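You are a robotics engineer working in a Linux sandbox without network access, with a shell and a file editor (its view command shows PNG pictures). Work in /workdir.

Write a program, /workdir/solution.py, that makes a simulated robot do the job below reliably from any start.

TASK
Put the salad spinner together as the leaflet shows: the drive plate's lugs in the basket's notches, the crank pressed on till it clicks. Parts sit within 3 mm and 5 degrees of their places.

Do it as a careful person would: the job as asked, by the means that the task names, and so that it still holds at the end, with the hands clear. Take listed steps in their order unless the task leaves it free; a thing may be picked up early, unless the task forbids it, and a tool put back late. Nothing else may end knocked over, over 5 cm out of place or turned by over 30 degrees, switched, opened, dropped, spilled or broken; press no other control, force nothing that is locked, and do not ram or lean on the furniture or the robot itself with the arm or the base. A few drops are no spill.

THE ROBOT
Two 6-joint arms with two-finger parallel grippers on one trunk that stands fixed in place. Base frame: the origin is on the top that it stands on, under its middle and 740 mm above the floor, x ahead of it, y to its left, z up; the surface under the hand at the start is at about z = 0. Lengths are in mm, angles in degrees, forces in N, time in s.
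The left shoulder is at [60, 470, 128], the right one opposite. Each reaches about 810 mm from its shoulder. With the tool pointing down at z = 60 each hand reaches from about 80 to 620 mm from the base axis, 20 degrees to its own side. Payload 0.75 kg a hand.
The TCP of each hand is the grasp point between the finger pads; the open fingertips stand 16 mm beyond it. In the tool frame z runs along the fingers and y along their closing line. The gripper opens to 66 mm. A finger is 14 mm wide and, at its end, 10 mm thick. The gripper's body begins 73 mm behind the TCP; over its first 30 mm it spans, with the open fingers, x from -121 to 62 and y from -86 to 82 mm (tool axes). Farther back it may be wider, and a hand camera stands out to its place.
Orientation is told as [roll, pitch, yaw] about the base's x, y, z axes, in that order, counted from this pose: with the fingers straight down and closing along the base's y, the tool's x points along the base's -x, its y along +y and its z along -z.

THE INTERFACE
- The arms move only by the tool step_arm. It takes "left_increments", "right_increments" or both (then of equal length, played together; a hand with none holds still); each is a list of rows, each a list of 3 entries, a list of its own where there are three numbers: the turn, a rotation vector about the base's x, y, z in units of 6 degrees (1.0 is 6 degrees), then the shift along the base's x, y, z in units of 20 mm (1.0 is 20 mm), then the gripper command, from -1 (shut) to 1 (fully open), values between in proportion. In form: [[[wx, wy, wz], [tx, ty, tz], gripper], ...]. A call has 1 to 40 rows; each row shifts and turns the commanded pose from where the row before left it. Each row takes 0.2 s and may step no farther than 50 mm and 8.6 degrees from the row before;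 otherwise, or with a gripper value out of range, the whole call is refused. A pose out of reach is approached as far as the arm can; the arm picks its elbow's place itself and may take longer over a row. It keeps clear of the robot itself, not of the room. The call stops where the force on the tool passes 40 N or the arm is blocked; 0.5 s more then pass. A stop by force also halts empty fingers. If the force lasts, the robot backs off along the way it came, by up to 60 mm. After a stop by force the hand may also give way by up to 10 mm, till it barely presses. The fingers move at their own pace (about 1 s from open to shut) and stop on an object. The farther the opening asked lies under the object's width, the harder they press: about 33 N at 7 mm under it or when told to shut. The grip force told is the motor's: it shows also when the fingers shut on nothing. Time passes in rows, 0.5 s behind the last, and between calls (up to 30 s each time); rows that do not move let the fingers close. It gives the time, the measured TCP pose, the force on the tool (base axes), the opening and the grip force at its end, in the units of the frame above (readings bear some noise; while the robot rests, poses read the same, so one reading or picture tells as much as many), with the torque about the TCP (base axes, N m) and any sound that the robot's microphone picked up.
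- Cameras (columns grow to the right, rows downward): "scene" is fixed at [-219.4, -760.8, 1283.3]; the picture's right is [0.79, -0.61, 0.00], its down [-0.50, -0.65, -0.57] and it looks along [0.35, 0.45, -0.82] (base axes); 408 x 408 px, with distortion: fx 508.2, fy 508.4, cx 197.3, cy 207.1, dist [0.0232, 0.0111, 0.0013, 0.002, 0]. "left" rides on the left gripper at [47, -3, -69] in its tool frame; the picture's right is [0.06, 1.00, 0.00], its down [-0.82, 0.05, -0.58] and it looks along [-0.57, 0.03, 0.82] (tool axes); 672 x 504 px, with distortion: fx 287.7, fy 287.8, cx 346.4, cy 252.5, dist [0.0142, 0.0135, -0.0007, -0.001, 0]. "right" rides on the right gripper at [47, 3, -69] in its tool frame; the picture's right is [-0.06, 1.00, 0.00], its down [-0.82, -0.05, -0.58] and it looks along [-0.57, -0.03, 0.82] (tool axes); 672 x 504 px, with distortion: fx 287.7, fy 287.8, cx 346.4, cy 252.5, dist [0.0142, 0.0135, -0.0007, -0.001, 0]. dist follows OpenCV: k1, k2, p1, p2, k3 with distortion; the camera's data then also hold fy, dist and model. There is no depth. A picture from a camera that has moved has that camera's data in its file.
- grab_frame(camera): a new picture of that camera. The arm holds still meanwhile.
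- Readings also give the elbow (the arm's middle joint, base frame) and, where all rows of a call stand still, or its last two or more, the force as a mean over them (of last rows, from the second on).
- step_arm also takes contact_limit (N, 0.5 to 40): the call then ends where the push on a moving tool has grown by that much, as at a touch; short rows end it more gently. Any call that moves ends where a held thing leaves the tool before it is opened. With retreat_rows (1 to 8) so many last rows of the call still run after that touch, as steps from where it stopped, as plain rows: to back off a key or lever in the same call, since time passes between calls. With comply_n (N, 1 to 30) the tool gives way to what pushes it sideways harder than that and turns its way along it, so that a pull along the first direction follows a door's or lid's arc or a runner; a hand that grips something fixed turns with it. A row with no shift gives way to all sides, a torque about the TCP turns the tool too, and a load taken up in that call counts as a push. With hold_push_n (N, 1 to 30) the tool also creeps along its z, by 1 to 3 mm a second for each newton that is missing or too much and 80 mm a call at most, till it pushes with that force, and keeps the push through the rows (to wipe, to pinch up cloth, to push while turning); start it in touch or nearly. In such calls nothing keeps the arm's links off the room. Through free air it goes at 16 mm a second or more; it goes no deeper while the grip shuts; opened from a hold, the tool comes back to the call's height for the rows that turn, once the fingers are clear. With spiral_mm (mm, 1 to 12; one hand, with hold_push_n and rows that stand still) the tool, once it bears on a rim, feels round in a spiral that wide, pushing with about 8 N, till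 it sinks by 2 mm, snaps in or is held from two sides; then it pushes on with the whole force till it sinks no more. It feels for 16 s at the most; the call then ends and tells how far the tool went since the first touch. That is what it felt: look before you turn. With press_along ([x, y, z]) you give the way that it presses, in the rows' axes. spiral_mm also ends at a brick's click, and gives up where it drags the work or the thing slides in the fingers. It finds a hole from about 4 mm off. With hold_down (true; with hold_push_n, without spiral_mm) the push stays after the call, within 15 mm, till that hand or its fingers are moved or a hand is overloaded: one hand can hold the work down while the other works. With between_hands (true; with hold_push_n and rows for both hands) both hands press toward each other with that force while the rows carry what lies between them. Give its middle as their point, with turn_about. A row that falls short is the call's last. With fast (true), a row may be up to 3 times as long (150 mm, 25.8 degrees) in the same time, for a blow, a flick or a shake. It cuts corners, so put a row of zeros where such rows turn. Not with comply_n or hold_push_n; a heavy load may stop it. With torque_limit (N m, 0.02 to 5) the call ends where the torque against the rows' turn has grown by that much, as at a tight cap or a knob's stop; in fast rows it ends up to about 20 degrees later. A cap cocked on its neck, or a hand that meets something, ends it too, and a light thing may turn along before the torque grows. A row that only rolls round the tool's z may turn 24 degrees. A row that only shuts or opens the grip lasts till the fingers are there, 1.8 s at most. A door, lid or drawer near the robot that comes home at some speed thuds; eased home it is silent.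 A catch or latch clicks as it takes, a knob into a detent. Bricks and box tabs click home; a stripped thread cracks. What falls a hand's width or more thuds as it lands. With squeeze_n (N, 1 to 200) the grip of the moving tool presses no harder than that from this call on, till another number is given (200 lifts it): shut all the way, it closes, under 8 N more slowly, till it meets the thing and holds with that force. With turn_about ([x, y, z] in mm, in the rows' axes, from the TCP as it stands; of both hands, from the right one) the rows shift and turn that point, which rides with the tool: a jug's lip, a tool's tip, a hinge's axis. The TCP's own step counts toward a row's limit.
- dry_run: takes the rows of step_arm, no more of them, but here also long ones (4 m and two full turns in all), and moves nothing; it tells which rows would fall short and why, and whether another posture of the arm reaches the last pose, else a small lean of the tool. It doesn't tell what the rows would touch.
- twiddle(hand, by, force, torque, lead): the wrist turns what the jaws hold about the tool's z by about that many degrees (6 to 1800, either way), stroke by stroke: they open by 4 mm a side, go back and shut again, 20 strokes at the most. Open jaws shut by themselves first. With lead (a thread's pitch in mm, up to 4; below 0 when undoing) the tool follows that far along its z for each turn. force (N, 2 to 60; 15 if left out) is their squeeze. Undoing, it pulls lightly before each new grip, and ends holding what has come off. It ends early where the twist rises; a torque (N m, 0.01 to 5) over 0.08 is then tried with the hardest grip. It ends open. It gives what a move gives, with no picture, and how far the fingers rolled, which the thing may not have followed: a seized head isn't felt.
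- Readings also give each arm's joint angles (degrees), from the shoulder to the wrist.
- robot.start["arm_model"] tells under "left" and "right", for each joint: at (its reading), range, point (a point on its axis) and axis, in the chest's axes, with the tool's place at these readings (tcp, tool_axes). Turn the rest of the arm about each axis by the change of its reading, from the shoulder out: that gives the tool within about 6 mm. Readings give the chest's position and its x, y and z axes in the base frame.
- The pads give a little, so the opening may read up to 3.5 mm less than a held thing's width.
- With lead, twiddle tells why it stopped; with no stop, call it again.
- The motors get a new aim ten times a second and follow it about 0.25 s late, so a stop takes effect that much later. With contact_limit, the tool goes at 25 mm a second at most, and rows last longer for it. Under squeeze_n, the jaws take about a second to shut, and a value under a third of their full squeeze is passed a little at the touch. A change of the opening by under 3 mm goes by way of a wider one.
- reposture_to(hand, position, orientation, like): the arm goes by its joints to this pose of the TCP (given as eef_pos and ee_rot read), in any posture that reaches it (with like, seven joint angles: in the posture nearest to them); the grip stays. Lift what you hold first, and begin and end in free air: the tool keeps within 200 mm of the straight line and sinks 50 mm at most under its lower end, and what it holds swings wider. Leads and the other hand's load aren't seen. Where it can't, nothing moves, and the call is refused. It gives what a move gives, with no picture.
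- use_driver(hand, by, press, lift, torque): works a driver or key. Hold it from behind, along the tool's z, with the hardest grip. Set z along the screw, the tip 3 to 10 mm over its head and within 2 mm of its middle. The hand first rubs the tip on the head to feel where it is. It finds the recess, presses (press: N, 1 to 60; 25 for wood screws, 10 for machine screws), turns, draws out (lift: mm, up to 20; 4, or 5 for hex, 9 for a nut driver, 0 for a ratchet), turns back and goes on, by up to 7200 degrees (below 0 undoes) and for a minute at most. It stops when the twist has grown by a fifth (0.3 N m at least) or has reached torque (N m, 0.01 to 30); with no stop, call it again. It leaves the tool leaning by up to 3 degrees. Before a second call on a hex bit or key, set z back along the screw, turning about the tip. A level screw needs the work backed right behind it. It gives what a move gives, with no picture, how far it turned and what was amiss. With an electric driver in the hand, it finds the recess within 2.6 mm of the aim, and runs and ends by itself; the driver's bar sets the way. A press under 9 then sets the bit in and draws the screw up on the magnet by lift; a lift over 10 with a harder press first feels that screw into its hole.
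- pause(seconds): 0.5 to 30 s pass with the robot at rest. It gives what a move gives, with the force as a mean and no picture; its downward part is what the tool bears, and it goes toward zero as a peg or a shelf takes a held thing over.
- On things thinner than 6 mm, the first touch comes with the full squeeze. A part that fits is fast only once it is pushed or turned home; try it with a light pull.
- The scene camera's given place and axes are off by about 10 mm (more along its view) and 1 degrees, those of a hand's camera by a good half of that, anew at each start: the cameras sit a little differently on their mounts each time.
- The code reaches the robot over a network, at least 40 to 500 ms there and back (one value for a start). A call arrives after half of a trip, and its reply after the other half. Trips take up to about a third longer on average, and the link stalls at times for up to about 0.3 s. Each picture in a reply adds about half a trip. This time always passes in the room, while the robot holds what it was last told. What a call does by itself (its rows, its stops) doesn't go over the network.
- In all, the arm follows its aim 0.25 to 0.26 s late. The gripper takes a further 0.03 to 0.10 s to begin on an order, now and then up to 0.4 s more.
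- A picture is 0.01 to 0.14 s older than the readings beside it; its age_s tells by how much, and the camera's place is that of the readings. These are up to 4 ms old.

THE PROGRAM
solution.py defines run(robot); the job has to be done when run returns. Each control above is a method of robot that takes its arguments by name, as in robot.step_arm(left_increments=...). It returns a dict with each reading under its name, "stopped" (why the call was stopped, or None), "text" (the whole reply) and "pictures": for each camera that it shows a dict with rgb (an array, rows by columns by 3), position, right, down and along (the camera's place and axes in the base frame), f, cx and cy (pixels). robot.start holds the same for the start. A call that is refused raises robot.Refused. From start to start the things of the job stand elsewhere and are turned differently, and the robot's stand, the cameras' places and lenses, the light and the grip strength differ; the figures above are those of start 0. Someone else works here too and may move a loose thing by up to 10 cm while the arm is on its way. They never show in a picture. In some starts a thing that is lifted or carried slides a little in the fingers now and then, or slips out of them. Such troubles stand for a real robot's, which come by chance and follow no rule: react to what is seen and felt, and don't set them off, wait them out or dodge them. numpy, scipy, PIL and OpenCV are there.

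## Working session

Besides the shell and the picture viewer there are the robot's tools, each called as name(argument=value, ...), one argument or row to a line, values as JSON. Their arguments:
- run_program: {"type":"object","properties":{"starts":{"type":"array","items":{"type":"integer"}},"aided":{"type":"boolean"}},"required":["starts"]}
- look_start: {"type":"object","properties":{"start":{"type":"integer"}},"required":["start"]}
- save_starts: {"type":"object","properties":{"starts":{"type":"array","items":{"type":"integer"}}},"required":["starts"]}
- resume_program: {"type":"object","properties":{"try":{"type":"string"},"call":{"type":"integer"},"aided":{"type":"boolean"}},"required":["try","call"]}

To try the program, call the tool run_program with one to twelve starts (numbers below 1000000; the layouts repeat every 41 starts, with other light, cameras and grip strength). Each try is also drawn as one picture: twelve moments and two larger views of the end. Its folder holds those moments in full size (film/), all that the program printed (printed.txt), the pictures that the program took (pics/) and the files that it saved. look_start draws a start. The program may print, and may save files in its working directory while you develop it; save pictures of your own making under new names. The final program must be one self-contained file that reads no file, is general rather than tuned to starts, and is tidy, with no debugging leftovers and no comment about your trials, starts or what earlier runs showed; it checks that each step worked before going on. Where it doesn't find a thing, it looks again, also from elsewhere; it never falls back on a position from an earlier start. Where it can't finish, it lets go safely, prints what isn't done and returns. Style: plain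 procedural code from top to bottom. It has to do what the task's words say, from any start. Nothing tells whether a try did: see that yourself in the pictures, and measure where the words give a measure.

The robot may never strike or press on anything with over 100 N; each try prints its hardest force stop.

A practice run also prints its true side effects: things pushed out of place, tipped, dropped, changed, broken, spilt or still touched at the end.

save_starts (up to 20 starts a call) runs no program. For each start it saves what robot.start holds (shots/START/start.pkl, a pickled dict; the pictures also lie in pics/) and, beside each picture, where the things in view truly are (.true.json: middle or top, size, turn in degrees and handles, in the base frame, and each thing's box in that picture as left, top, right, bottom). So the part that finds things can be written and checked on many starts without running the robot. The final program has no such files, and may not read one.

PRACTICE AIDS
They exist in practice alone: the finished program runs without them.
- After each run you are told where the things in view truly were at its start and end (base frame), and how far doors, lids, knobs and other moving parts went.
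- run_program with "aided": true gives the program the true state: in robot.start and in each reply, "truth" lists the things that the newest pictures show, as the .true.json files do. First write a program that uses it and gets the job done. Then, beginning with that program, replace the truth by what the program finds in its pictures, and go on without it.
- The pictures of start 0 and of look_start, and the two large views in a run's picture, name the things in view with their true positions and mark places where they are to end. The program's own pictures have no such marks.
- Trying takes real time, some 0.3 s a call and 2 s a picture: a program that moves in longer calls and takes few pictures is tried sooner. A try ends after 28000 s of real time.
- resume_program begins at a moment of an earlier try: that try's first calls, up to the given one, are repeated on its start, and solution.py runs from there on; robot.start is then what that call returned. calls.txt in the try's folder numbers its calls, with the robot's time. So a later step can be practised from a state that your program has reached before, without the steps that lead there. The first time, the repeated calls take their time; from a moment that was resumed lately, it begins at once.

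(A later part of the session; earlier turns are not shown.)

```bash
cd /workdir; cat src/1_base.py
```

```text
"""Put the salad spinner together: basket, drive plate, lid, crank.

The hand cameras find the parts by fitting edge models to their pictures. A
Kalman filter joins these fits into poses of the parts and, with them, into the
errors of the arms' joint readings. One hand carries each part while the other
hand's camera watches it onto its seat. Lengths are in mm, angles in degrees,
poses are 4 x 4 matrices.
"""
from itertools import product

import cv2
import numpy as np

HANDS = ('left', 'right')
OTHER = {'left': 'right', 'right': 'left'}
UP, LEVEL = np.array([0., 0., 1.]), np.eye(4)

# The parts, in the leaflet's order. A part's frame lies on its axis, at its
# underside; x points to a notch, a lug or the crank's knob.
PARTS = ('bowl', 'basket', 'plate', 'lid', 'crank')
BELOW = dict(zip(PARTS[1:], PARTS))
KNOB = 55.1
SOLIDS = {  # upright cylinders: x, radius, bottom, top
    'bowl': [(0, 86, 0, 85)],
    'basket': [(0, 62, 0, 15), (0, 69, 15, 48), (0, 76, 48, 88)],
    'plate': [(0, 76, 0, 8), (0, 7, 8, 46)],
    'lid': [(0, 91, 0, 10), (0, 86, 10, 28), (0, 22, 28, 42)],
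    'crank': [(0, 12, 0, 21), (20, 10, 0, 6), (36, 11, 0, 6), (KNOB, 12, 0, 38)]}
RADIUS = {name: max(x + radius for x, radius, _, _ in solids) for name, solids in SOLIDS.items()}
PERIOD = {'basket': 20, 'plate': 90, 'crank': 360}  # turn after which the edges look the same
SEAT = {'basket': 7., 'plate': 83., 'lid': -12.5, 'crank': 43.5}  # height over the part below
TIP_HEIGHT = {'basket': 75., 'plate': 22., 'lid': 29.5, 'crank': 7.5}  # of the gripping fingertips
WIDTH = {'basket': 4., 'plate': 11., 'lid': 43., 'crank': 23.}  # between the gripping fingers
OPENING = {'basket': 30., 'plate': 40., 'lid': 66., 'crank': 40.}
HOVER = {'basket': 99., 'plate': 38., 'lid': 70., 'crank': 35.}  # over the seat, clear of everything
ENTRY = {'basket': 20., 'plate': 10., 'lid': 42., 'crank': 19.}  # over the seat, just short of touch
LET_GO = {'basket': 4., 'plate': -2., 'lid': -3., 'crank': 0.}
BASKET_RIM = 74.

# The work area.
MIDDLE = np.array([280., 0., 0.])
BOARD = 8.  # the cutting boards' thickness
GROUND = 6.  # a part is set down at this height, on a board or on the table
LEAFLET = 150.  # about so far behind the bowl's middle begins the leaflet, which leans back
SIDE_ROOM = 595.  # so far to the left of the bowl's middle the arms are clear of the wall

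# The arms. Joints: waist, shoulder, elbow, forearm roll, wrist pitch, wrist roll.
SHOULDER = {'left': np.array([60., 470., 128.]), 'right': np.array([60., -470., 128.])}
RISER, STEP, FOREARM, HAND = 300., 59.5, 300., 199.7
PEDESTAL = [(0, 110, 0, 85), (0, 60, 85, 120)]  # under each shoulder, as in SOLIDS
UPPER_ARM, BEND = np.hypot(RISER, STEP), np.degrees(np.arctan2(STEP, RISER))
PLAY = np.array([.17, .75, .4, .13, .25, .15])  # by so much friction keeps a joint behind its aim

# The gripper, in the tool's frame; y counts from a finger's inner face.
FINGER = np.array([[-25.85, 6.77, -49.76], [-1.42, -.04, 17.13], [8.57, .42, 18.2], [16.49, 19.09, -22.67]])
PAD = np.array([2.5, 0., 13.])
FINGER_BALLS = np.array([[3, 4, 11, 7], [3, 6, 1, 10], [1, 8, -12, 14], [-2, 10, -28, 19], [-5, 12, -50, 24.]])
BODY_BALLS = np.array([[-95, 0, -100, 35], [-50, 0, -120, 30], [48, 0, -85, 28], [0, 62, -90, 28],
                       [0, -62, -90, 28], [0, 0, -100, 45], [0, 0, -160, 45.]])

# The filter's state. An arm has six lasting errors of its joint readings, six
# that change as it moves, and six of its camera's mount; a part has six of its pose.
SLOT = {hand: np.arange(18) + 18 * i for i, hand in enumerate(HANDS)}
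SLOT.update({name: np.arange(6) + 36 + 6 * i for i, name in enumerate(PARTS)})
SWAY = np.array([.06, .08, .08, .12, .12, .12])
ARM_SPREAD = np.r_[2., 1., 1., 3.5, 2., 2.5, SWAY, .4, .4, .6, .25, .25, .25]
state, covariance = np.zeros(66), np.zeros((66, 66))

anchor = {}  # the pose of each part found, in the base frame or in that of the hand that holds it
holder = {}  # the hand that holds a part
missing = set()  # the parts that are not found yet, or no longer where they were
fallen = set()  # the parts that may lie any way up
layout = []  # where the survey found the parts
failed_grasps = []  # tool poses at which a grip came to nothing
joints, opening, lag, grip_order, told_mount, mount = {}, {}, {}, {}, {}, {}  # by hand
fitted = []  # the parts that are in place
events = set()  # 'notches' seen, 'click' heard, 'crank home'


# ---------------------------------------------------------------- geometry

def rotation(vector):
    return cv2.Rodrigues(np.radians(np.array(vector, float)))[0]


def rotation_vector(turn):
    sine = np.array([turn[2, 1] - turn[1, 2], turn[0, 2] - turn[2, 0], turn[1, 0] - turn[0, 1]]) / 2
    size = np.linalg.norm(sine)
    return np.degrees(sine * np.arctan2(size, (np.trace(turn) - 1) / 2) / max(size, 1e-12))


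def about_x(angle):
    return rotation([angle, 0, 0])


def about_y(angle):
    return rotation([0, angle, 0])


def about_z(angle):
    return rotation([0, 0, angle])


def frame(position=(0, 0, 0), turn=np.eye(3)):
    pose = np.eye(4)
    pose[:3, :3], pose[:3, 3] = turn, position
    return pose


def inverse(pose):
    return frame(-pose[:3, 3] @ pose[:3, :3], pose[:3, :3].T)


def carried(pose, points):
    return points @ pose[:3, :3].T + pose[:3, 3]


def nudged(pose, change):
    """The pose shifted, and turned about its own origin, in its parent's axes."""
    return frame(pose[:3, 3] + change[:3], rotation(change[3:]) @ pose[:3, :3])


def difference(pose, start):
    """The change that nudges start into pose."""
    return np.r_[pose[:3, 3] - start[:3, 3], rotation_vector(pose[:3, :3] @ start[:3, :3].T)]


def raised(pose, height):
    return frame(height * UP) @ pose


def backed(pose, distance):
    return pose @ frame(-distance * UP)


def wrapped(angle, period=360):
    return (angle + period / 2) % period - period / 2


def bearing(vector):
    return np.degrees(np.arctan2(vector[1], vector[0]))


def tilt_of(pose):
    return np.degrees(np.arccos(np.clip(pose[2, 2], -1, 1)))


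def leaning(pose):
    """The least turn that takes the vertical into the pose's z axis."""
    axis = np.cross(UP, pose[:3, 2])
    return rotation(axis * tilt_of(pose) / max(np.linalg.norm(axis), 1e-9))


def yaw_of(pose):
    return bearing(leaning(pose).T @ pose[:3, 0])


def apart(pose, other):
    return np.linalg.norm(pose[:2, 3] - other[:2, 3])


def unit(vectors):
    return vectors / np.maximum(np.linalg.norm(vectors, axis=-1, keepdims=True), 1e-9)


def aimed(heading, tilt):
    """The tool pointing down, then swung by tilt toward heading; the fingers close across it."""
    return about_z(heading) @ about_y(-tilt) @ np.diag([-1., 1., -1.])


def heading_of(tool):
    return bearing(tool[:3, 1]) - 90


def spread(shift, turn):
    return np.diag(np.r_[np.ones(3) * shift, np.ones(3) * turn] ** 2)


def solid_distance(solids, pose, points):
    """How far each point lies outside some cylinders."""
    x, y, z = np.moveaxis(carried(inverse(pose), points), -1, 0)
    return np.min([np.hypot(np.maximum(np.hypot(x - at, y) - radius, 0), z - np.clip(z, bottom, top))
                   for at, radius, bottom, top in solids], axis=0)


def height_range(name, pose):
    """The heights of a part's lowest and highest points."""
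    heights = [pose[2] @ [x, 0, z, 1] + side * radius * np.hypot(*pose[2, :2])
               for x, radius, bottom, top in SOLIDS[name] for z in (bottom, top) for side in (1, -1)]
    return min(heights), max(heights)


# -------------------------------------------------------------- kinematics

def links(hand, q):
    """The upper arm's corner, the elbow, the wrist, and the tool's pose."""
    waist = about_z(q[0])
    upper, fore = waist @ about_y(q[1]), waist @ about_y(q[1] + q[2])
    corner = SHOULDER[hand] + RISER * upper[:, 2]
    elbow = corner + STEP * upper[:, 0]
    wrist = elbow + FOREARM * fore[:, 2]
    turn = fore @ about_z(q[3]) @ about_y(q[4]) @ about_z(q[5])
    return corner, elbow, wrist, frame(wrist + HAND * turn[:, 2], turn)


def forward(hand, q):
    return links(hand, q)[3]


def joints_for(hand, tool):
    wrist = tool[:3, 3] - HAND * tool[:3, 2] - SHOULDER[hand]
    fold = np.arccos(np.clip((wrist @ wrist - UPPER_ARM ** 2 - FOREARM ** 2) / (2 * UPPER_ARM * FOREARM), -1, 1))
    shoulder = np.degrees(np.arctan2(np.hypot(*wrist[:2]), wrist[2])
                          - np.arctan2(FOREARM * np.sin(fold), UPPER_ARM + FOREARM * np.cos(fold))) - BEND
    elbow = np.degrees(fold) + BEND
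    rest = (about_z(bearing(wrist)) @ about_y(shoulder + elbow)).T @ tool[:3, :3]
    return np.array([bearing(wrist), shoulder, elbow, bearing(rest[:, 2]), tilt_of(rest),
                     bearing([-rest[2, 0], rest[2, 1]])])


def finger_balls(width):
    finger = FINGER_BALLS + [0, width / 2, 0, 0]
    return np.vstack([finger, finger * [1, -1, 1, 1]])


def arm_balls(hand, q):
    """Balls (x, y, z, radius) that cover an arm: ten for the fingers, then the rest."""
    corner, elbow, wrist, tool = links(hand, q)
    local = np.vstack([finger_balls(opening[hand]), BODY_BALLS])
    arm = [corner] + [elbow + (wrist - elbow) * share for share in np.linspace(0, 1, 5)]
    return np.c_[np.vstack([carried(tool, local[:, :3]), arm]), np.r_[local[:, 3], [45] * 6]]


# ------------------------------------------------------------------ filter

def joint_errors(hand, x=state):
    return x[SLOT[hand][:6]] + x[SLOT[hand][6:12]]


def true_joints(hand, x=state):
    return joints[hand] + joint_errors(hand, x)


def tool_pose(hand, x=state):
    return forward(hand, true_joints(hand, x))


def camera_pose(hand, x=state):
    return tool_pose(hand, x) @ nudged(mount[hand], x[SLOT[hand][12:]])


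def part_pose(name, x=state):
    pose = nudged(anchor[name], x[SLOT[name]])
    return tool_pose(holder[name], x) @ pose if name in holder else pose


def restart(name, pose, doubt):
    """Drop what is known of a part's pose and begin again from this one."""
    anchor[name] = inverse(tool_pose(holder[name])) @ pose if name in holder else pose
    state[SLOT[name]] = covariance[SLOT[name]] = covariance[:, SLOT[name]] = 0
    loosen(name, doubt)


def loosen(name, doubt):
    covariance[np.ix_(SLOT[name], SLOT[name])] += doubt


def let_sway(hand, travel):
    """The changing errors of an arm's readings fade into new ones as it travels."""
    kept, slot = np.exp(-travel / 200), SLOT[hand][6:12]
    state[slot] *= kept
    covariance[slot] *= kept
    covariance[:, slot] *= kept
    covariance[slot, slot] += (1 - kept ** 2) * SWAY ** 2


def expected(hand, name, x=state):
    """A part's pose in a camera's frame, and how it depends on the state."""
    def seen(values):
        return inverse(camera_pose(hand, values)) @ part_pose(name, values)

    pose, slope = seen(x), np.zeros((6, len(x)))
    for i in set(np.r_[SLOT[hand], SLOT[name], SLOT[holder.get(name, hand)]]):
        slope[:, i] = difference(seen(x + 1e-3 * (np.arange(len(x)) == i)), pose) * 1e3
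    return pose, slope


def contradicts(hand, name, seen, noise):
    pose, slope = expected(hand, name)
    miss = difference(seen, pose)
    return miss @ np.linalg.solve(slope @ covariance @ slope.T + noise, miss) > 45


def fuse(hand, name, seen, noise):
    """Take in a part's pose as a camera saw it."""
    if name in missing or contradicts(hand, name, seen, noise):
        missing.discard(name)
        pose = camera_pose(hand) @ seen
        if name == 'bowl':
            restart(name, frame(pose[:3, 3] * [1, 1, 0]), spread([50, 50, .3], .1))
        else:
            restart(name, pose, spread(30, 15))
    x = state.copy()
    for _ in range(3):
        pose, slope = expected(hand, name, x)
        gain = covariance @ slope.T @ np.linalg.inv(slope @ covariance @ slope.T + noise)
        x = state + gain @ (difference(seen, pose) + slope @ (x - state))
    state[:] = x
    kept = np.eye(len(x)) - gain @ slope
    covariance[:] = kept @ covariance @ kept.T + gain @ noise @ gain.T
```

```bash
cd /workdir; cat src/2_vision.py
```

```text
# ------------------------------------------------------------- edge models
# An edge is a row: point (3), tangent (3), colour channel. Seen from outside,
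# the channel is higher on the tangent's left; with EITHER added, on either side.

GREEN, WHITE, PALE, DARK, EITHER = range(5)


def edge_rows(points, tangents, channel):
    points = np.array(points, float)
    return np.c_[points, np.broadcast_to(tangents, points.shape), np.full(len(points), channel)]


def circle(radius, height, angles, channel=GREEN, inside=1):
    """A circle's edges at these angles, or at so many; the channel is higher inside (1) or outside (-1)."""
    angles = np.radians(np.arange(angles) * 360 / angles if np.isscalar(angles) else angles)
    out = np.c_[np.cos(angles), np.sin(angles), 0 * angles]
    return edge_rows(radius * out + height * UP, inside * np.cross(UP, out), channel)


def facing(edges, eye, slope=0):
    """Above 0 where a round wall, whose normal rises by slope, faces the eye."""
    normals = unit(edges[:, :3] * [1, 1, 0]) * np.cos(np.radians(slope)) + UP * np.sin(np.radians(slope))
    return (normals * unit(eye - edges[:, :3])).sum(1)


def seen_through(edges, eye, radius, height):
    """Those edges that the eye sees through a round opening above them."""
    share = (height - edges[:, 2:3]) / (eye[2] - edges[:, 2:3])
    crossing = edges[:, :2] + share * (eye[:2] - edges[:, :2])
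    return edges[(np.linalg.norm(crossing, axis=1) < radius) & (eye[2] > height)]


def rim(eye, end, radius, height, angles, channel=GREEN, bevel=0., slope=0):
    """The part of an upper (end 1) or lower (end -1) rim that lies in the outline."""
    above = 1 if eye[2] > height else -1
    outer = circle(radius, height - bevel, angles, channel, above)
    upper = circle(radius - bevel, height, angles, channel, above)
    edges = np.where(above * facing(outer, eye, 45)[:, None] < 0, upper, outer)
    return edges[above * end * facing(outer, eye, slope) < -.045]


def flanks(eye, radius, low, high, channel=GREEN, flare=0.):
    """The two straight outlines of a cylinder or cone, whose radius is given at height 0."""
    half = np.degrees(np.arccos(np.clip((radius + flare * eye[2]) / max(np.hypot(*eye[:2]), 1e-6), -1, 1)))
    rows = []
    for side in (1, -1):
        out = about_z(bearing(eye) + side * half)[:, 0]
        along = flare * out + UP
        rows.append(edge_rows(radius * out + np.linspace(low, high, 6)[:, None] * along, side * along, channel))
    return np.vstack(rows)[:12 if half > 25 else 0]


def between_lugs(margin):
    return (np.linspace(margin, 90 - margin, 20) + np.arange(0, 360, 90)[:, None]).ravel()


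def bowl_edges(eye):
    floor = np.vstack([circle(69.1, 3.8, 80), circle(57.9, .1, 80, inside=-1)])
    return [circle(19.85, 7.1, 40, WHITE), seen_through(floor, eye, 80, 85), rim(eye, 1, 86, 85, 80, PALE, slope=-9)]


def basket_edges(eye):
    floor = []
    for radius, inside in ((24, 1), (35.9, -1), (40, 1), (52, -1)):
        ring = circle(radius, 2.75, np.arange(10, 360, 20), inside=inside)
        ring[:, 2] *= inside * facing(ring, eye) < 0
        floor.append(ring)
    wall = [circle(radius, height, np.arange(5, 360, 10), inside=inside) for radius, height, inside in
            ((72.6, 74.3, -1), (72, 57, 1), (68.7, 53, -1), (67.3, 33.8, 1), (63.8, 29.9, -1))]
    for radius, height in ((71.65, 68), (67.1, 47)):
        ribs = circle(radius, height, 36)
        out = unit(ribs[:, :3] * [1, 1, 0])
        for side in (1, -1):
            deep = side * ((eye - ribs[:, :3]) * ribs[:, 3:6]).sum(1, keepdims=True) > 0
            wall.append(edge_rows(ribs[:, :3] + 2.2 * side * ribs[:, 3:6] + 2.1 * deep * out,
                                  -side * (.2 * out + UP), GREEN))
    wall = np.vstack(wall)
    return [rim(eye, 1, 76, 88, between_lugs(10), bevel=.7), seen_through(np.vstack(floor), eye, 70, 88),
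            seen_through(wall[facing(wall, eye, -11) < -.15], eye, 73, 88),
            rim(eye, -1, 59, 0, 60, slope=-12), flanks(eye, 59, 5, 70, flare=.219)]


def plate_edges(eye):
    border = circle(76, 8, between_lugs(8), WHITE)
    mark = np.vstack([edge_rows([[x, 4 * side, 8] for x in np.linspace(62.5, 73.5, 6)], [-side, 0, 0], GREEN)
                      for side in (1, -1)] + [edge_rows([[60, y, 8] for y in (-1.5, 0, 1.5)], [0, -1, 0], GREEN)])
    marks = [edge_rows(mark[:, :3] @ turn.T, mark[:, 3:6] @ turn.T, GREEN) for turn in map(about_z, (0, 90, 180, 270))]
    return [border[facing(border, eye) < .15]] + marks


def lid_edges(eye):
    top = circle(82.5, 27.75, 60, WHITE)
    rings = np.vstack([circle(70.3, 28.4, 90), circle(66.4, 28.4, 90, inside=-1)])
    return [in_outline(rings, eye, SOLIDS['lid'][2:]), rim(eye, 1, 22, 42, 36, bevel=1.7), rim(eye, -1, 22, 28.4, 36),
            flanks(eye, 22, 30, 39), rim(eye, -1, 91, 0, 60, WHITE), top[facing(top, eye) < -.5]]


def crank_edges(eye):
    solids, from_knob = SOLIDS['crank'], eye - [KNOB, 0, 0]
    hub = np.vstack([rim(eye, 1, 11.9, 20.8, 36, bevel=1.3), rim(eye, -1, 11.9, 0, 36), flanks(eye, 11.9, 2, 18)])
    knob = np.vstack([rim(from_knob, 1, 12, 37.6, 36, WHITE + EITHER, 3.3),
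                      flanks(from_knob, 12, 13, 32, WHITE + EITHER)])
    knob[:, 0] += KNOB
    arm = []
    for side in (1, -1):
        beside = int(side * eye[1] > 7.45 + .054 * eye[0])
        for height, way in ((5.6, (eye[2] > 5.6) - beside), (0, beside - (eye[2] < 0))):
            if way:
                arm.append(edge_rows([[x, side * (7.45 + .054 * x), height] for x in np.linspace(14, 63, 17)],
                                     [-side * way, -.054 * way, 0], GREEN))
    return [in_outline(hub, eye, solids[1:]), in_outline(knob, eye, solids[:1])] + [
        in_outline(edges, eye, [solids[0], (KNOB, 12, 8, 38)]) for edges in arm]


def in_outline(edges, eye, solids, pose=LEVEL):
    """Those edges that lie neither before nor behind these solids."""
    rays = edges[:, None, :3] + unit(eye - edges[:, :3])[:, None] * np.arange(-60, 90, 2.)[:, None]
    return edges[solid_distance(solids, pose, rays).min(1) > 1]


MODELS = {'bowl': bowl_edges, 'basket': basket_edges, 'plate': plate_edges, 'lid': lid_edges, 'crank': crank_edges}


def signature(name, turn):
    """Pairs of points, with their channels, whose contrast shows a part so turned from anywhere above."""
    def pairs(channel, high, low, count, x=0):
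        ring = circle(1, 0, count)[:, :3] @ (np.eye(3) if name == 'crank' else turn.T)
        ends = [radius * ring + turn @ [x, 0, z] for radius, z in (high, low)]
        return np.c_[np.hstack(ends), np.full(count, channel)]

    return np.vstack({
        'bowl': [pairs(GREEN, (64, 2), (50, 2), 16), pairs(GREEN, (64, 2), (78, 2), 16),
                 pairs(WHITE, (13, 7), (27, 7), 10)],
        'basket': [pairs(GREEN, (74, 82), (86, 88), 24), pairs(GREEN, (14, 3), (100, 88), 8)],
        'plate': [pairs(WHITE, (70, 8), (83, 8), 24), pairs(WHITE, (40, 8), (83, 8), 10)],
        'lid': [pairs(GREEN, (68, 28), (59, 28), 16), pairs(GREEN, (68, 28), (77, 28), 16),
                pairs(GREEN, (14, 38), (38, 28), 8)],
        'crank': [pairs(GREEN, (5, 14), (25, 10), 8), pairs(GREEN, (3, 4), (26, 4), 6, 26),
                  pairs(WHITE, (4, 30), (26, 22), 6, KNOB)]}[name])


# ---------------------------------------------------------------- pictures

def pixels(view, points):
    """Where points of the camera's frame show in its picture."""
    depth = np.maximum(points[..., 2], 1e-3)
    x, y = np.clip(points[..., 0] / depth, -3, 3), np.clip(points[..., 1] / depth, -3, 3)
    k1, k2, p1, p2, k3 = view['dist']
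    r2 = x * x + y * y
    stretch = 1 + r2 * (k1 + r2 * (k2 + r2 * k3))
    return np.stack([view['f'] * (x * stretch + 2 * p1 * x * y + p2 * (r2 + 2 * x * x)) + view['cx'],
                     view['fy'] * (y * stretch + p1 * (r2 + 2 * y * y) + 2 * p2 * x * y) + view['cy']], -1)


def sample(image, places):
    rows = places.reshape(len(places), -1, 2).astype(np.float32)
    values = cv2.remap(image, rows, None, cv2.INTER_LINEAR, borderMode=cv2.BORDER_REPLICATE)
    return values.reshape(places.shape[:-1] + image.shape[2:])


def channel_at(image, places, channels):
    return np.take_along_axis(sample(image, places), np.broadcast_to(
        channels.astype(int) % EITHER, places.shape[:-1])[..., None], -1)[..., 0]


def either_way(fall, channels):
    return np.where(channels < EITHER, fall, np.maximum(fall, -.6 * fall))


def develop(hand, picture, mask_fingers=True):
    """A picture with its colour channels and the area that the hand's own fingers leave free."""
    rgb = cv2.GaussianBlur(picture['rgb'].astype(np.float32), (0, 0), .6)
    red, green, blue = np.moveaxis(rgb, -1, 0)
    total, least, most = red + green + blue + 30, rgb.min(2), rgb.max(2)
    channels = np.dstack([3 * (green - (red + blue) / 2) / total,
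                          .5 * np.log(least + 20) + 1.5 * (least + 10) / (most + 10),
                          3 * (blue + 10) / total, -np.log(total + 15)])
    view = dict(picture, hand=hand, smooth=rgb, channels=channels, blurred=cv2.GaussianBlur(channels, (0, 0), 2))
    free = np.zeros(total.shape, np.uint8)
    free[1:-1, 1:-1] = 1
    for side in (1, -1) if mask_fingers else ():
        root, tip, heel, knuckle = pixels(view, carried(inverse(mount[hand]), finger_corners(hand, side)))
        outline = [root + 3 * (root - tip), tip, heel, knuckle, knuckle + [700 * side, -60], [1500 * side, 1500]]
        cv2.fillPoly(free, [np.int32(outline)], 0)
    view['free'] = cv2.distanceTransform(free, cv2.DIST_L2, 3)
    return view


def finger_corners(hand, side):
    return (FINGER + [0, opening[hand] / 2, 0]) * [1, side, 1]


def hidden(view, name, points):
    """Which points of the camera's frame lie behind the other hand or behind a later part."""
    camera, other = camera_pose(view['hand']), OTHER[view['hand']]
    balls = arm_balls(other, true_joints(other))
    centres, rays = carried(inverse(camera), balls[:, :3]), unit(points)
    along = np.clip(rays @ centres.T, 0, np.linalg.norm(points, axis=1, keepdims=True))
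    covered = (np.linalg.norm(along[..., None] * rays[:, None] - centres, axis=2) < balls[:, 3] + 1).any(1)
    sights = carried(camera, points[:, None] - rays[:, None] * np.arange(0, 240, 4.)[:, None])
    for later in PARTS[PARTS.index(name) + 1:]:
        if later not in missing:
            covered |= solid_distance(SOLIDS[later], part_pose(later), sights).min(1) < 1.5
    return covered


def visible_edges(view, name, pose):
    eye = inverse(pose)[:3, 3]
    edges = np.vstack(MODELS[name](eye))
    if name == 'crank' and 'lid' in fitted:  # it does not stand out against the lid's green hub
        edges = in_outline(edges, eye, SOLIDS['lid'][2:], inverse(camera_pose(view['hand']) @ pose) @ part_pose('lid'))
    points = carried(pose, edges[:, :3])
    shown = (sample(view['free'], pixels(view, points)) > 3) & (points[:, 2] > 25) if len(edges) else []
    return edges[shown][~hidden(view, name, points[shown])]


def normals_at(view, points, tangents):
    """Pixels of edge points, and the direction in which their channel falls."""
    places = pixels(view, points)
    along = unit(pixels(view, points + .1 * tangents) - places)
    return places, np.stack([-along[..., 1], along[..., 0]], -1)


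def contrasts(view, edges, poses, image='blurred', width=2.5):
    """For each pose, how strongly the picture shows the edges."""
    turns = np.swapaxes(poses[:, :3, :3], 1, 2)
    places, normals = normals_at(view, edges[:, :3] @ turns + poses[:, None, :3, 3], edges[:, 3:6] @ turns)
    fall = (channel_at(view[image], places - width * normals, edges[:, 6])
            - channel_at(view[image], places + width * normals, edges[:, 6]))
    return (np.clip(either_way(fall, edges[:, 6]), -.25, .25) * (sample(view['free'], places) > 3)).sum(1)


def find_edges(view, places, normals, channels, reach):
    """Along each normal, the place where its channel falls most, and whether there is one."""
    steps = np.arange(-reach - 2, reach + 2.1, .5)
    probes = places[:, None] + steps[:, None] * normals[:, None]
    fall = -2 * np.gradient(channel_at(view['channels'], probes, channels[:, None]), axis=1)
    fall = either_way(fall, channels[:, None]) * (sample(view['free'], probes) > 3)
    row, best = np.arange(len(places)), 4 + (fall * (1 - .3 * (steps / reach) ** 2))[:, 4:-4].argmax(1)
    found = fall[row, best] > .025
    colours = sample(view['smooth'], probes)
    change = np.einsum('ijk,ik->ij', np.gradient(colours, axis=1), colours[row, best + 3] - colours[row, best - 3])
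    best += change[row[:, None], best[:, None] + np.arange(-2, 3)].argmax(1) - 2
    before, peak, after = change[row, best - 1], change[row, best], change[row, best + 1]
    offset = steps[best] + .5 * np.clip(.5 * (before - after) / np.minimum(before - 2 * peak + after, -1e-6), -1, 1)
    return places + offset[:, None] * normals, found


def refine(view, edges_for, guess, doubt, reaches):
    """Draw a pose onto the picture's edges: the pose, its information, and the edges met and sought."""
    pose, pull = guess, np.linalg.inv(doubt)
    for reach in reaches:
        edges = edges_for(pose)
        if len(edges) < 15:
            return dict(pose=pose, met=0, sought=len(edges))
        places, normals = normals_at(view, carried(pose, edges[:, :3]), edges[:, 3:6] @ pose[:3, :3].T)
        targets, found = find_edges(view, places, normals, edges[:, 6], reach)
        for _ in range(3):
            points = carried(pose, edges[:, :3])
            miss = ((targets - pixels(view, points)) * normals).sum(1)
            depth = np.maximum(points[:, 2:], 10)
            push = view['f'] / depth * np.c_[normals, -(normals * points[:, :2] / depth).sum(1)]
            slope = np.c_[push, np.radians(np.cross(points - pose[:3, 3], push))]
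            scale = reach / 5
            weighted = slope.T * found / (1 + (miss / scale) ** 2) / (.4 + scale ** 2)
            information = weighted @ slope
            pose = nudged(pose, np.linalg.solve(information + pull, weighted @ miss - pull @ difference(pose, guess)))
    return dict(pose=pose, information=information, met=(found & (np.abs(miss) < 1)).sum(), sought=len(edges))


def search(view, edges, guess, doubt, seed):
    """The pose near a guess that shows the edges best, by rounds of ever narrower random samples."""
    dice, middle = np.random.default_rng(seed), np.zeros(6)
    for _ in range(5):
        changes = dice.multivariate_normal(middle, doubt, 400)
        best = changes[np.argsort(-contrasts(view, edges, np.array([nudged(guess, c) for c in changes])))[:25]]
        middle, doubt = best[:10].mean(0), np.cov(best.T) + .1 * doubt
    return nudged(guess, best[0])


def calibrate_camera(hand, picture):
    """Find a camera's true mount from the edges of the fingers that it sees."""
    told_mount[hand] = inverse(forward(hand, joints[hand])) @ told_camera(picture)
    view, rows = develop(hand, picture, mask_fingers=False), []
    for side in (1, -1):
        corners = carried(inverse(told_mount[hand]), finger_corners(hand, side))
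        for i, shares in enumerate((np.linspace(.15, .96, 24), np.linspace(.15, .85, 6), np.linspace(.04, .8, 16))):
            along = corners[i + 1] - corners[i]
            rows.append(edge_rows(corners[i] + shares[:, None] * along, -side * unit(along), DARK))
    edges, steps = np.vstack(rows), np.arange(-17.6, 18, 1.6)
    shifts = np.array([frame([x, y, z]) for x in steps for y in steps for z in steps])
    guess = shifts[contrasts(view, edges[::2], shifts, width=4).argmax()]
    fit = refine(view, lambda pose: edges, guess, spread(5, .35), (10, 6, 4, 3, 3))
    mount[hand] = told_mount[hand] @ inverse(fit['pose'])
    return fit['met'] > .6 * fit['sought']


def told_camera(picture):
    left, _, right = np.linalg.svd(np.array([picture['right'], picture['down'], picture['along']]).T)
    return frame(picture['position'], left @ right)


# ----------------------------------------------------------- finding parts

def quality(fit):
    return fit['met'] / (fit['sought'] + 12)


def fit_part(view, name, guess, doubt):
    """Fit a part's model from a close guess, trying each turn about its axis too."""
    def edges_for(pose):
        return visible_edges(view, name, pose)

    reach = np.clip(4.5 * view['f'] / np.linalg.norm(guess[:3, 3]), 4, 12)
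    fit = refine(view, edges_for, guess, doubt, (reach, (reach + 3) / 2, 3, 2.5))
    if name in ('basket', 'plate') and fit['met'] > 15:
        half = PERIOD[name] / 2
        turned = [fit['pose'] @ frame(turn=about_z(angle)) for angle in np.arange(-half, half, 1.25)]
        best = turned[contrasts(view, edges_for(fit['pose']), np.array(turned), 'channels', 1.5).argmax()]
        if np.linalg.norm(difference(best, fit['pose'])) > 2:
            fit = max(fit, refine(view, edges_for, best, doubt, (4, 3, 2.5)), key=quality)
    return fit


def track(view, name, guess, doubt):
    """Fit a part's model near where it is expected: freely, then held to the guess, then by a wider search."""
    edges = visible_edges(view, name, guess)
    fit = fit_part(view, name, guess, doubt + spread(4, 4))
    if quality(fit) < .72:
        held = fit_part(view, name, guess, doubt + spread(2, 1.2))
        if quality(held) > quality(fit) - .06:
            fit = held
    for seed in range(3):
        if quality(fit) > .72 or len(edges) < 20:
            break
        start = search(view, edges, guess, doubt + spread(2 + 2 * seed, 1.5 + 2 * seed), seed)
        other = fit_part(view, name, start, spread(6, 6))
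        if quality(other) > quality(fit) + .05:
            fit = other
    return fit


def seat_height(name):
    return sum(SEAT[part] for part in PARTS[1:PARTS.index(name) + 1])


def first_places():
    """Where the parts stood at first, beginning with the bowl; the work area's middle for those not yet found."""
    return np.array(layout or [part_pose(name)[:3, 3] if name in anchor else MIDDLE for name in PARTS])


def resting_poses(name):
    """Where a part may be: pairs of a turn and of the places for it."""
    def near(other, distance):
        return ground[np.linalg.norm(ground[:, :2] - part_pose(other)[:2, 3], axis=1) < distance]

    def lifted(places, heights):
        return np.vstack([places + height * UP for height in heights])

    ground = np.array(np.meshgrid(np.arange(60, 580, 4.), np.arange(-680, 680, 4.), [0.])).reshape(3, -1).T
    if 'bowl' in anchor and name != 'bowl':  # leave out what the leaflet with its drawings covers
        x, y, _ = (ground - first_places()[0]).T
        ground = ground[(x < LEAFLET + (90 if name in fallen else 15)) | (np.abs(y) > 260)]
    spots = lifted(ground, (-9, 5, 19))
    if name in fitted[1:]:
        spots = np.vstack([spots, lifted(ground, seat_height(name) + np.array([-7, 7]))])
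    elif BELOW.get(name) in fitted and 'bowl' in anchor:
        spots = np.vstack([spots, lifted(near('bowl', 110), np.arange(33, seat_height(name) + 50, 14))])
    poses = [(about_z(yaw), spots) for yaw in (range(0, 360, 15) if name == 'crank' else [0])]
    if name in fallen:
        spots = lifted(near(name, 260), [BOARD / 2])
        if name == 'crank':
            spots = np.vstack([spots, lifted(near('lid', 85), [seat_height('lid') + 28])])
        leans = ([about_x(90), about_x(-90), about_y(-17) @ about_x(180)] if name == 'crank' else
                 [about_y(tilt) for tilt in (20, 40, 60, 78)])
        for lean in leans:
            rest = spots - height_range(name, frame(turn=lean))[0] * UP
            poses += [(about_z(yaw) @ lean, rest) for yaw in range(0, 360, 15 if name == 'crank' else 24)]
    return poses


def promising_poses(view, name):
    """The few poses in the base frame at which the picture shows a part's signature best."""
    def shown_at(points):
        return pixels(view, carried(to_camera, points))

    def score(some):
        ends = [shown_at(some[:, None] + pairs[:, i:i + 3]) for i in (0, 3)]
        high, low = (channel_at(view['blurred'], end, pairs[:, 6]) for end in ends)
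        shown = np.minimum(*(sample(view['free'], end) for end in ends)) > 2
        return (np.clip(high - low, -.3, .3) * shown).sum(1) / (shown.sum(1) + 12)

    def worth_trying(some):
        middles = shown_at(some + 12 * turn[:, 2])
        if name == 'crank':
            return (sample(view['free'], middles) > 3) & (sample(view['blurred'], middles)[:, GREEN] > .15)
        return (np.abs(middles - size / 2) < size / 2 + 30).all(1)

    to_camera, size, peaks = inverse(camera_pose(view['hand'])), np.array(view['free'].shape[::-1]), []
    for turn, spots in resting_poses(name):
        pairs, spots = signature(name, turn), spots[in_batches(worth_trying, spots)]
        scores = in_batches(score, spots) if len(spots) else np.zeros(1)
        for _ in range(4):
            if scores.max() > .03:
                peaks.append((scores.max(), frame(spots[scores.argmax()], turn)))
                scores[np.linalg.norm(spots - peaks[-1][1][:3, 3], axis=1) < 25] = 0
    poses = []
    for _, pose in sorted(peaks, key=lambda peak: -peak[0]):
        if all(np.linalg.norm(difference(pose, other)) > 35 for other in poses):
            poses.append(pose)
    return poses[:10 if name in fallen else 5]


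def detect(view, name):
    """Seek a part all over the work area that a picture shows."""
    camera, fits = camera_pose(view['hand']), []
    steepest = 25 if name not in fallen else 180 if name == 'crank' else 110
    for guess in promising_poses(view, name):
        fit = track(view, name, inverse(camera) @ guess, spread([3, 3, 6], 3 + 4 * (tilt_of(guess) > 0)))
        pose = camera @ fit['pose']
        if (tilt_of(pose) < steepest and abs(pose[2, 3] - guess[2, 3]) < 35
                and height_range(name, pose)[0] > -30 and fit['sought'] > 50):
            fits.append(fit)
            if quality(fit) > .78:
                break
    return max(fits, key=quality, default=None)


def in_batches(function, rows):
    return np.concatenate([function(rows[i:i + 4000]) for i in range(0, len(rows), 4000)])


def notch_angle(view, pose):
    """Where a notch lies in the fitted basket's frame, if the far rim shows that clearly."""
    angles = np.arange(360.)
    band = circle(76, 85.5, angles)
    points = carried(pose, band[:, :3])
    places = pixels(view, points)
    shown = (facing(band, inverse(pose)[:3, 3]) < -.15) & (sample(view['free'], places) > 3) & (points[:, 2] > 25)
    shown &= ~hidden(view, 'basket', points)
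    if shown.sum() < 80:
        return None
    green = sample(view['channels'], places)[:, GREEN]
    dip = np.median(green[shown]) - green
    depths = []
    for angle in range(0, 180, 20):
        inside = shown & (np.abs(wrapped(angles - angle, 90)) < 4.5)
        depths.append(dip[inside].sum() / (inside.sum() + 3))
    second, first = np.sort(depths)[-2:]
    return 20 * np.argmax(depths) if first > .1 and first - second > .07 else None


def fit_noise(name, fit):
    """How far a fitted pose may be off: by its edges, and by what the model leaves out."""
    sight, axis, distance = unit(fit['pose'][:3, 3]), fit['pose'][:3, 2], np.linalg.norm(fit['pose'][:3, 3])
    small = name == 'crank'
    noise = np.linalg.inv(fit['information'] + 1e-4 * np.eye(6)) + spread(.1 + .0006 * distance, 1 if small else .25)
    noise[:3, :3] += np.outer(sight, sight) * (distance * (.015 if small else .003)) ** 2
    noise[3:, 3:] += np.outer(axis, axis) * (0 if name in PERIOD else 1e4)
    return noise


def recognise(view, name, anywhere):
    """Look for a part in a picture, where it was or else anywhere, and tell the filter."""
    hand, fit = view['hand'], None
    if name not in missing:
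        guess, slope = expected(hand, name)
        fit = track(view, name, guess, slope @ covariance @ slope.T)
        absent = quality(fit) < .3 or quality(fit) < .64 and contradicts(hand, name, fit['pose'], fit_noise(name, fit))
        if absent and anywhere and len(visible_edges(view, name, guess)) > 50:
            missing.add(name)
        if absent or quality(fit) < .45:
            fit = None
    if fit is None and anywhere:
        fit = detect(view, name)
        if fit is not None and quality(fit) < .64:
            fit = None
    if fit is None:
        return False
    seen = fit['pose']
    if name == 'basket':
        seen = turned_to_notch(view, seen)
    elif name == 'plate' and name not in missing:
        seen = seen @ frame(turn=about_z(90 * round(yaw_of(inverse(seen) @ guess) / 90)))
    fuse(hand, name, seen, fit_noise(name, fit))
    return True


def turned_to_notch(view, seen):
    """Turn the basket's frame, as seen and as known, so that its x points to a notch."""
    angle = notch_angle(view, seen)
    if angle is not None:
        seen = seen @ frame(turn=about_z(angle))
        events.add('notches')
    if 'basket' not in missing:
        known = inverse(camera_pose(view['hand'])) @ part_pose('basket')
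        slip = frame(turn=about_z(10 * round(yaw_of(inverse(known) @ seen) / 10)))
        if angle is None:
            seen = seen @ inverse(slip)
        else:
            anchor['basket'] = anchor['basket'] @ slip
    return seen


def glance(robot, hand, names, anywhere=()):
    """Take a picture with a hand's camera; tell which of these parts it shows."""
    picture = robot.grab_frame(camera=hand)['pictures'][hand]
    joints[hand] = joints_for(hand, told_camera(picture) @ inverse(told_mount[hand]))
    view = develop(hand, picture)
    return {name for name in names if recognise(view, name, name in anywhere)}
```

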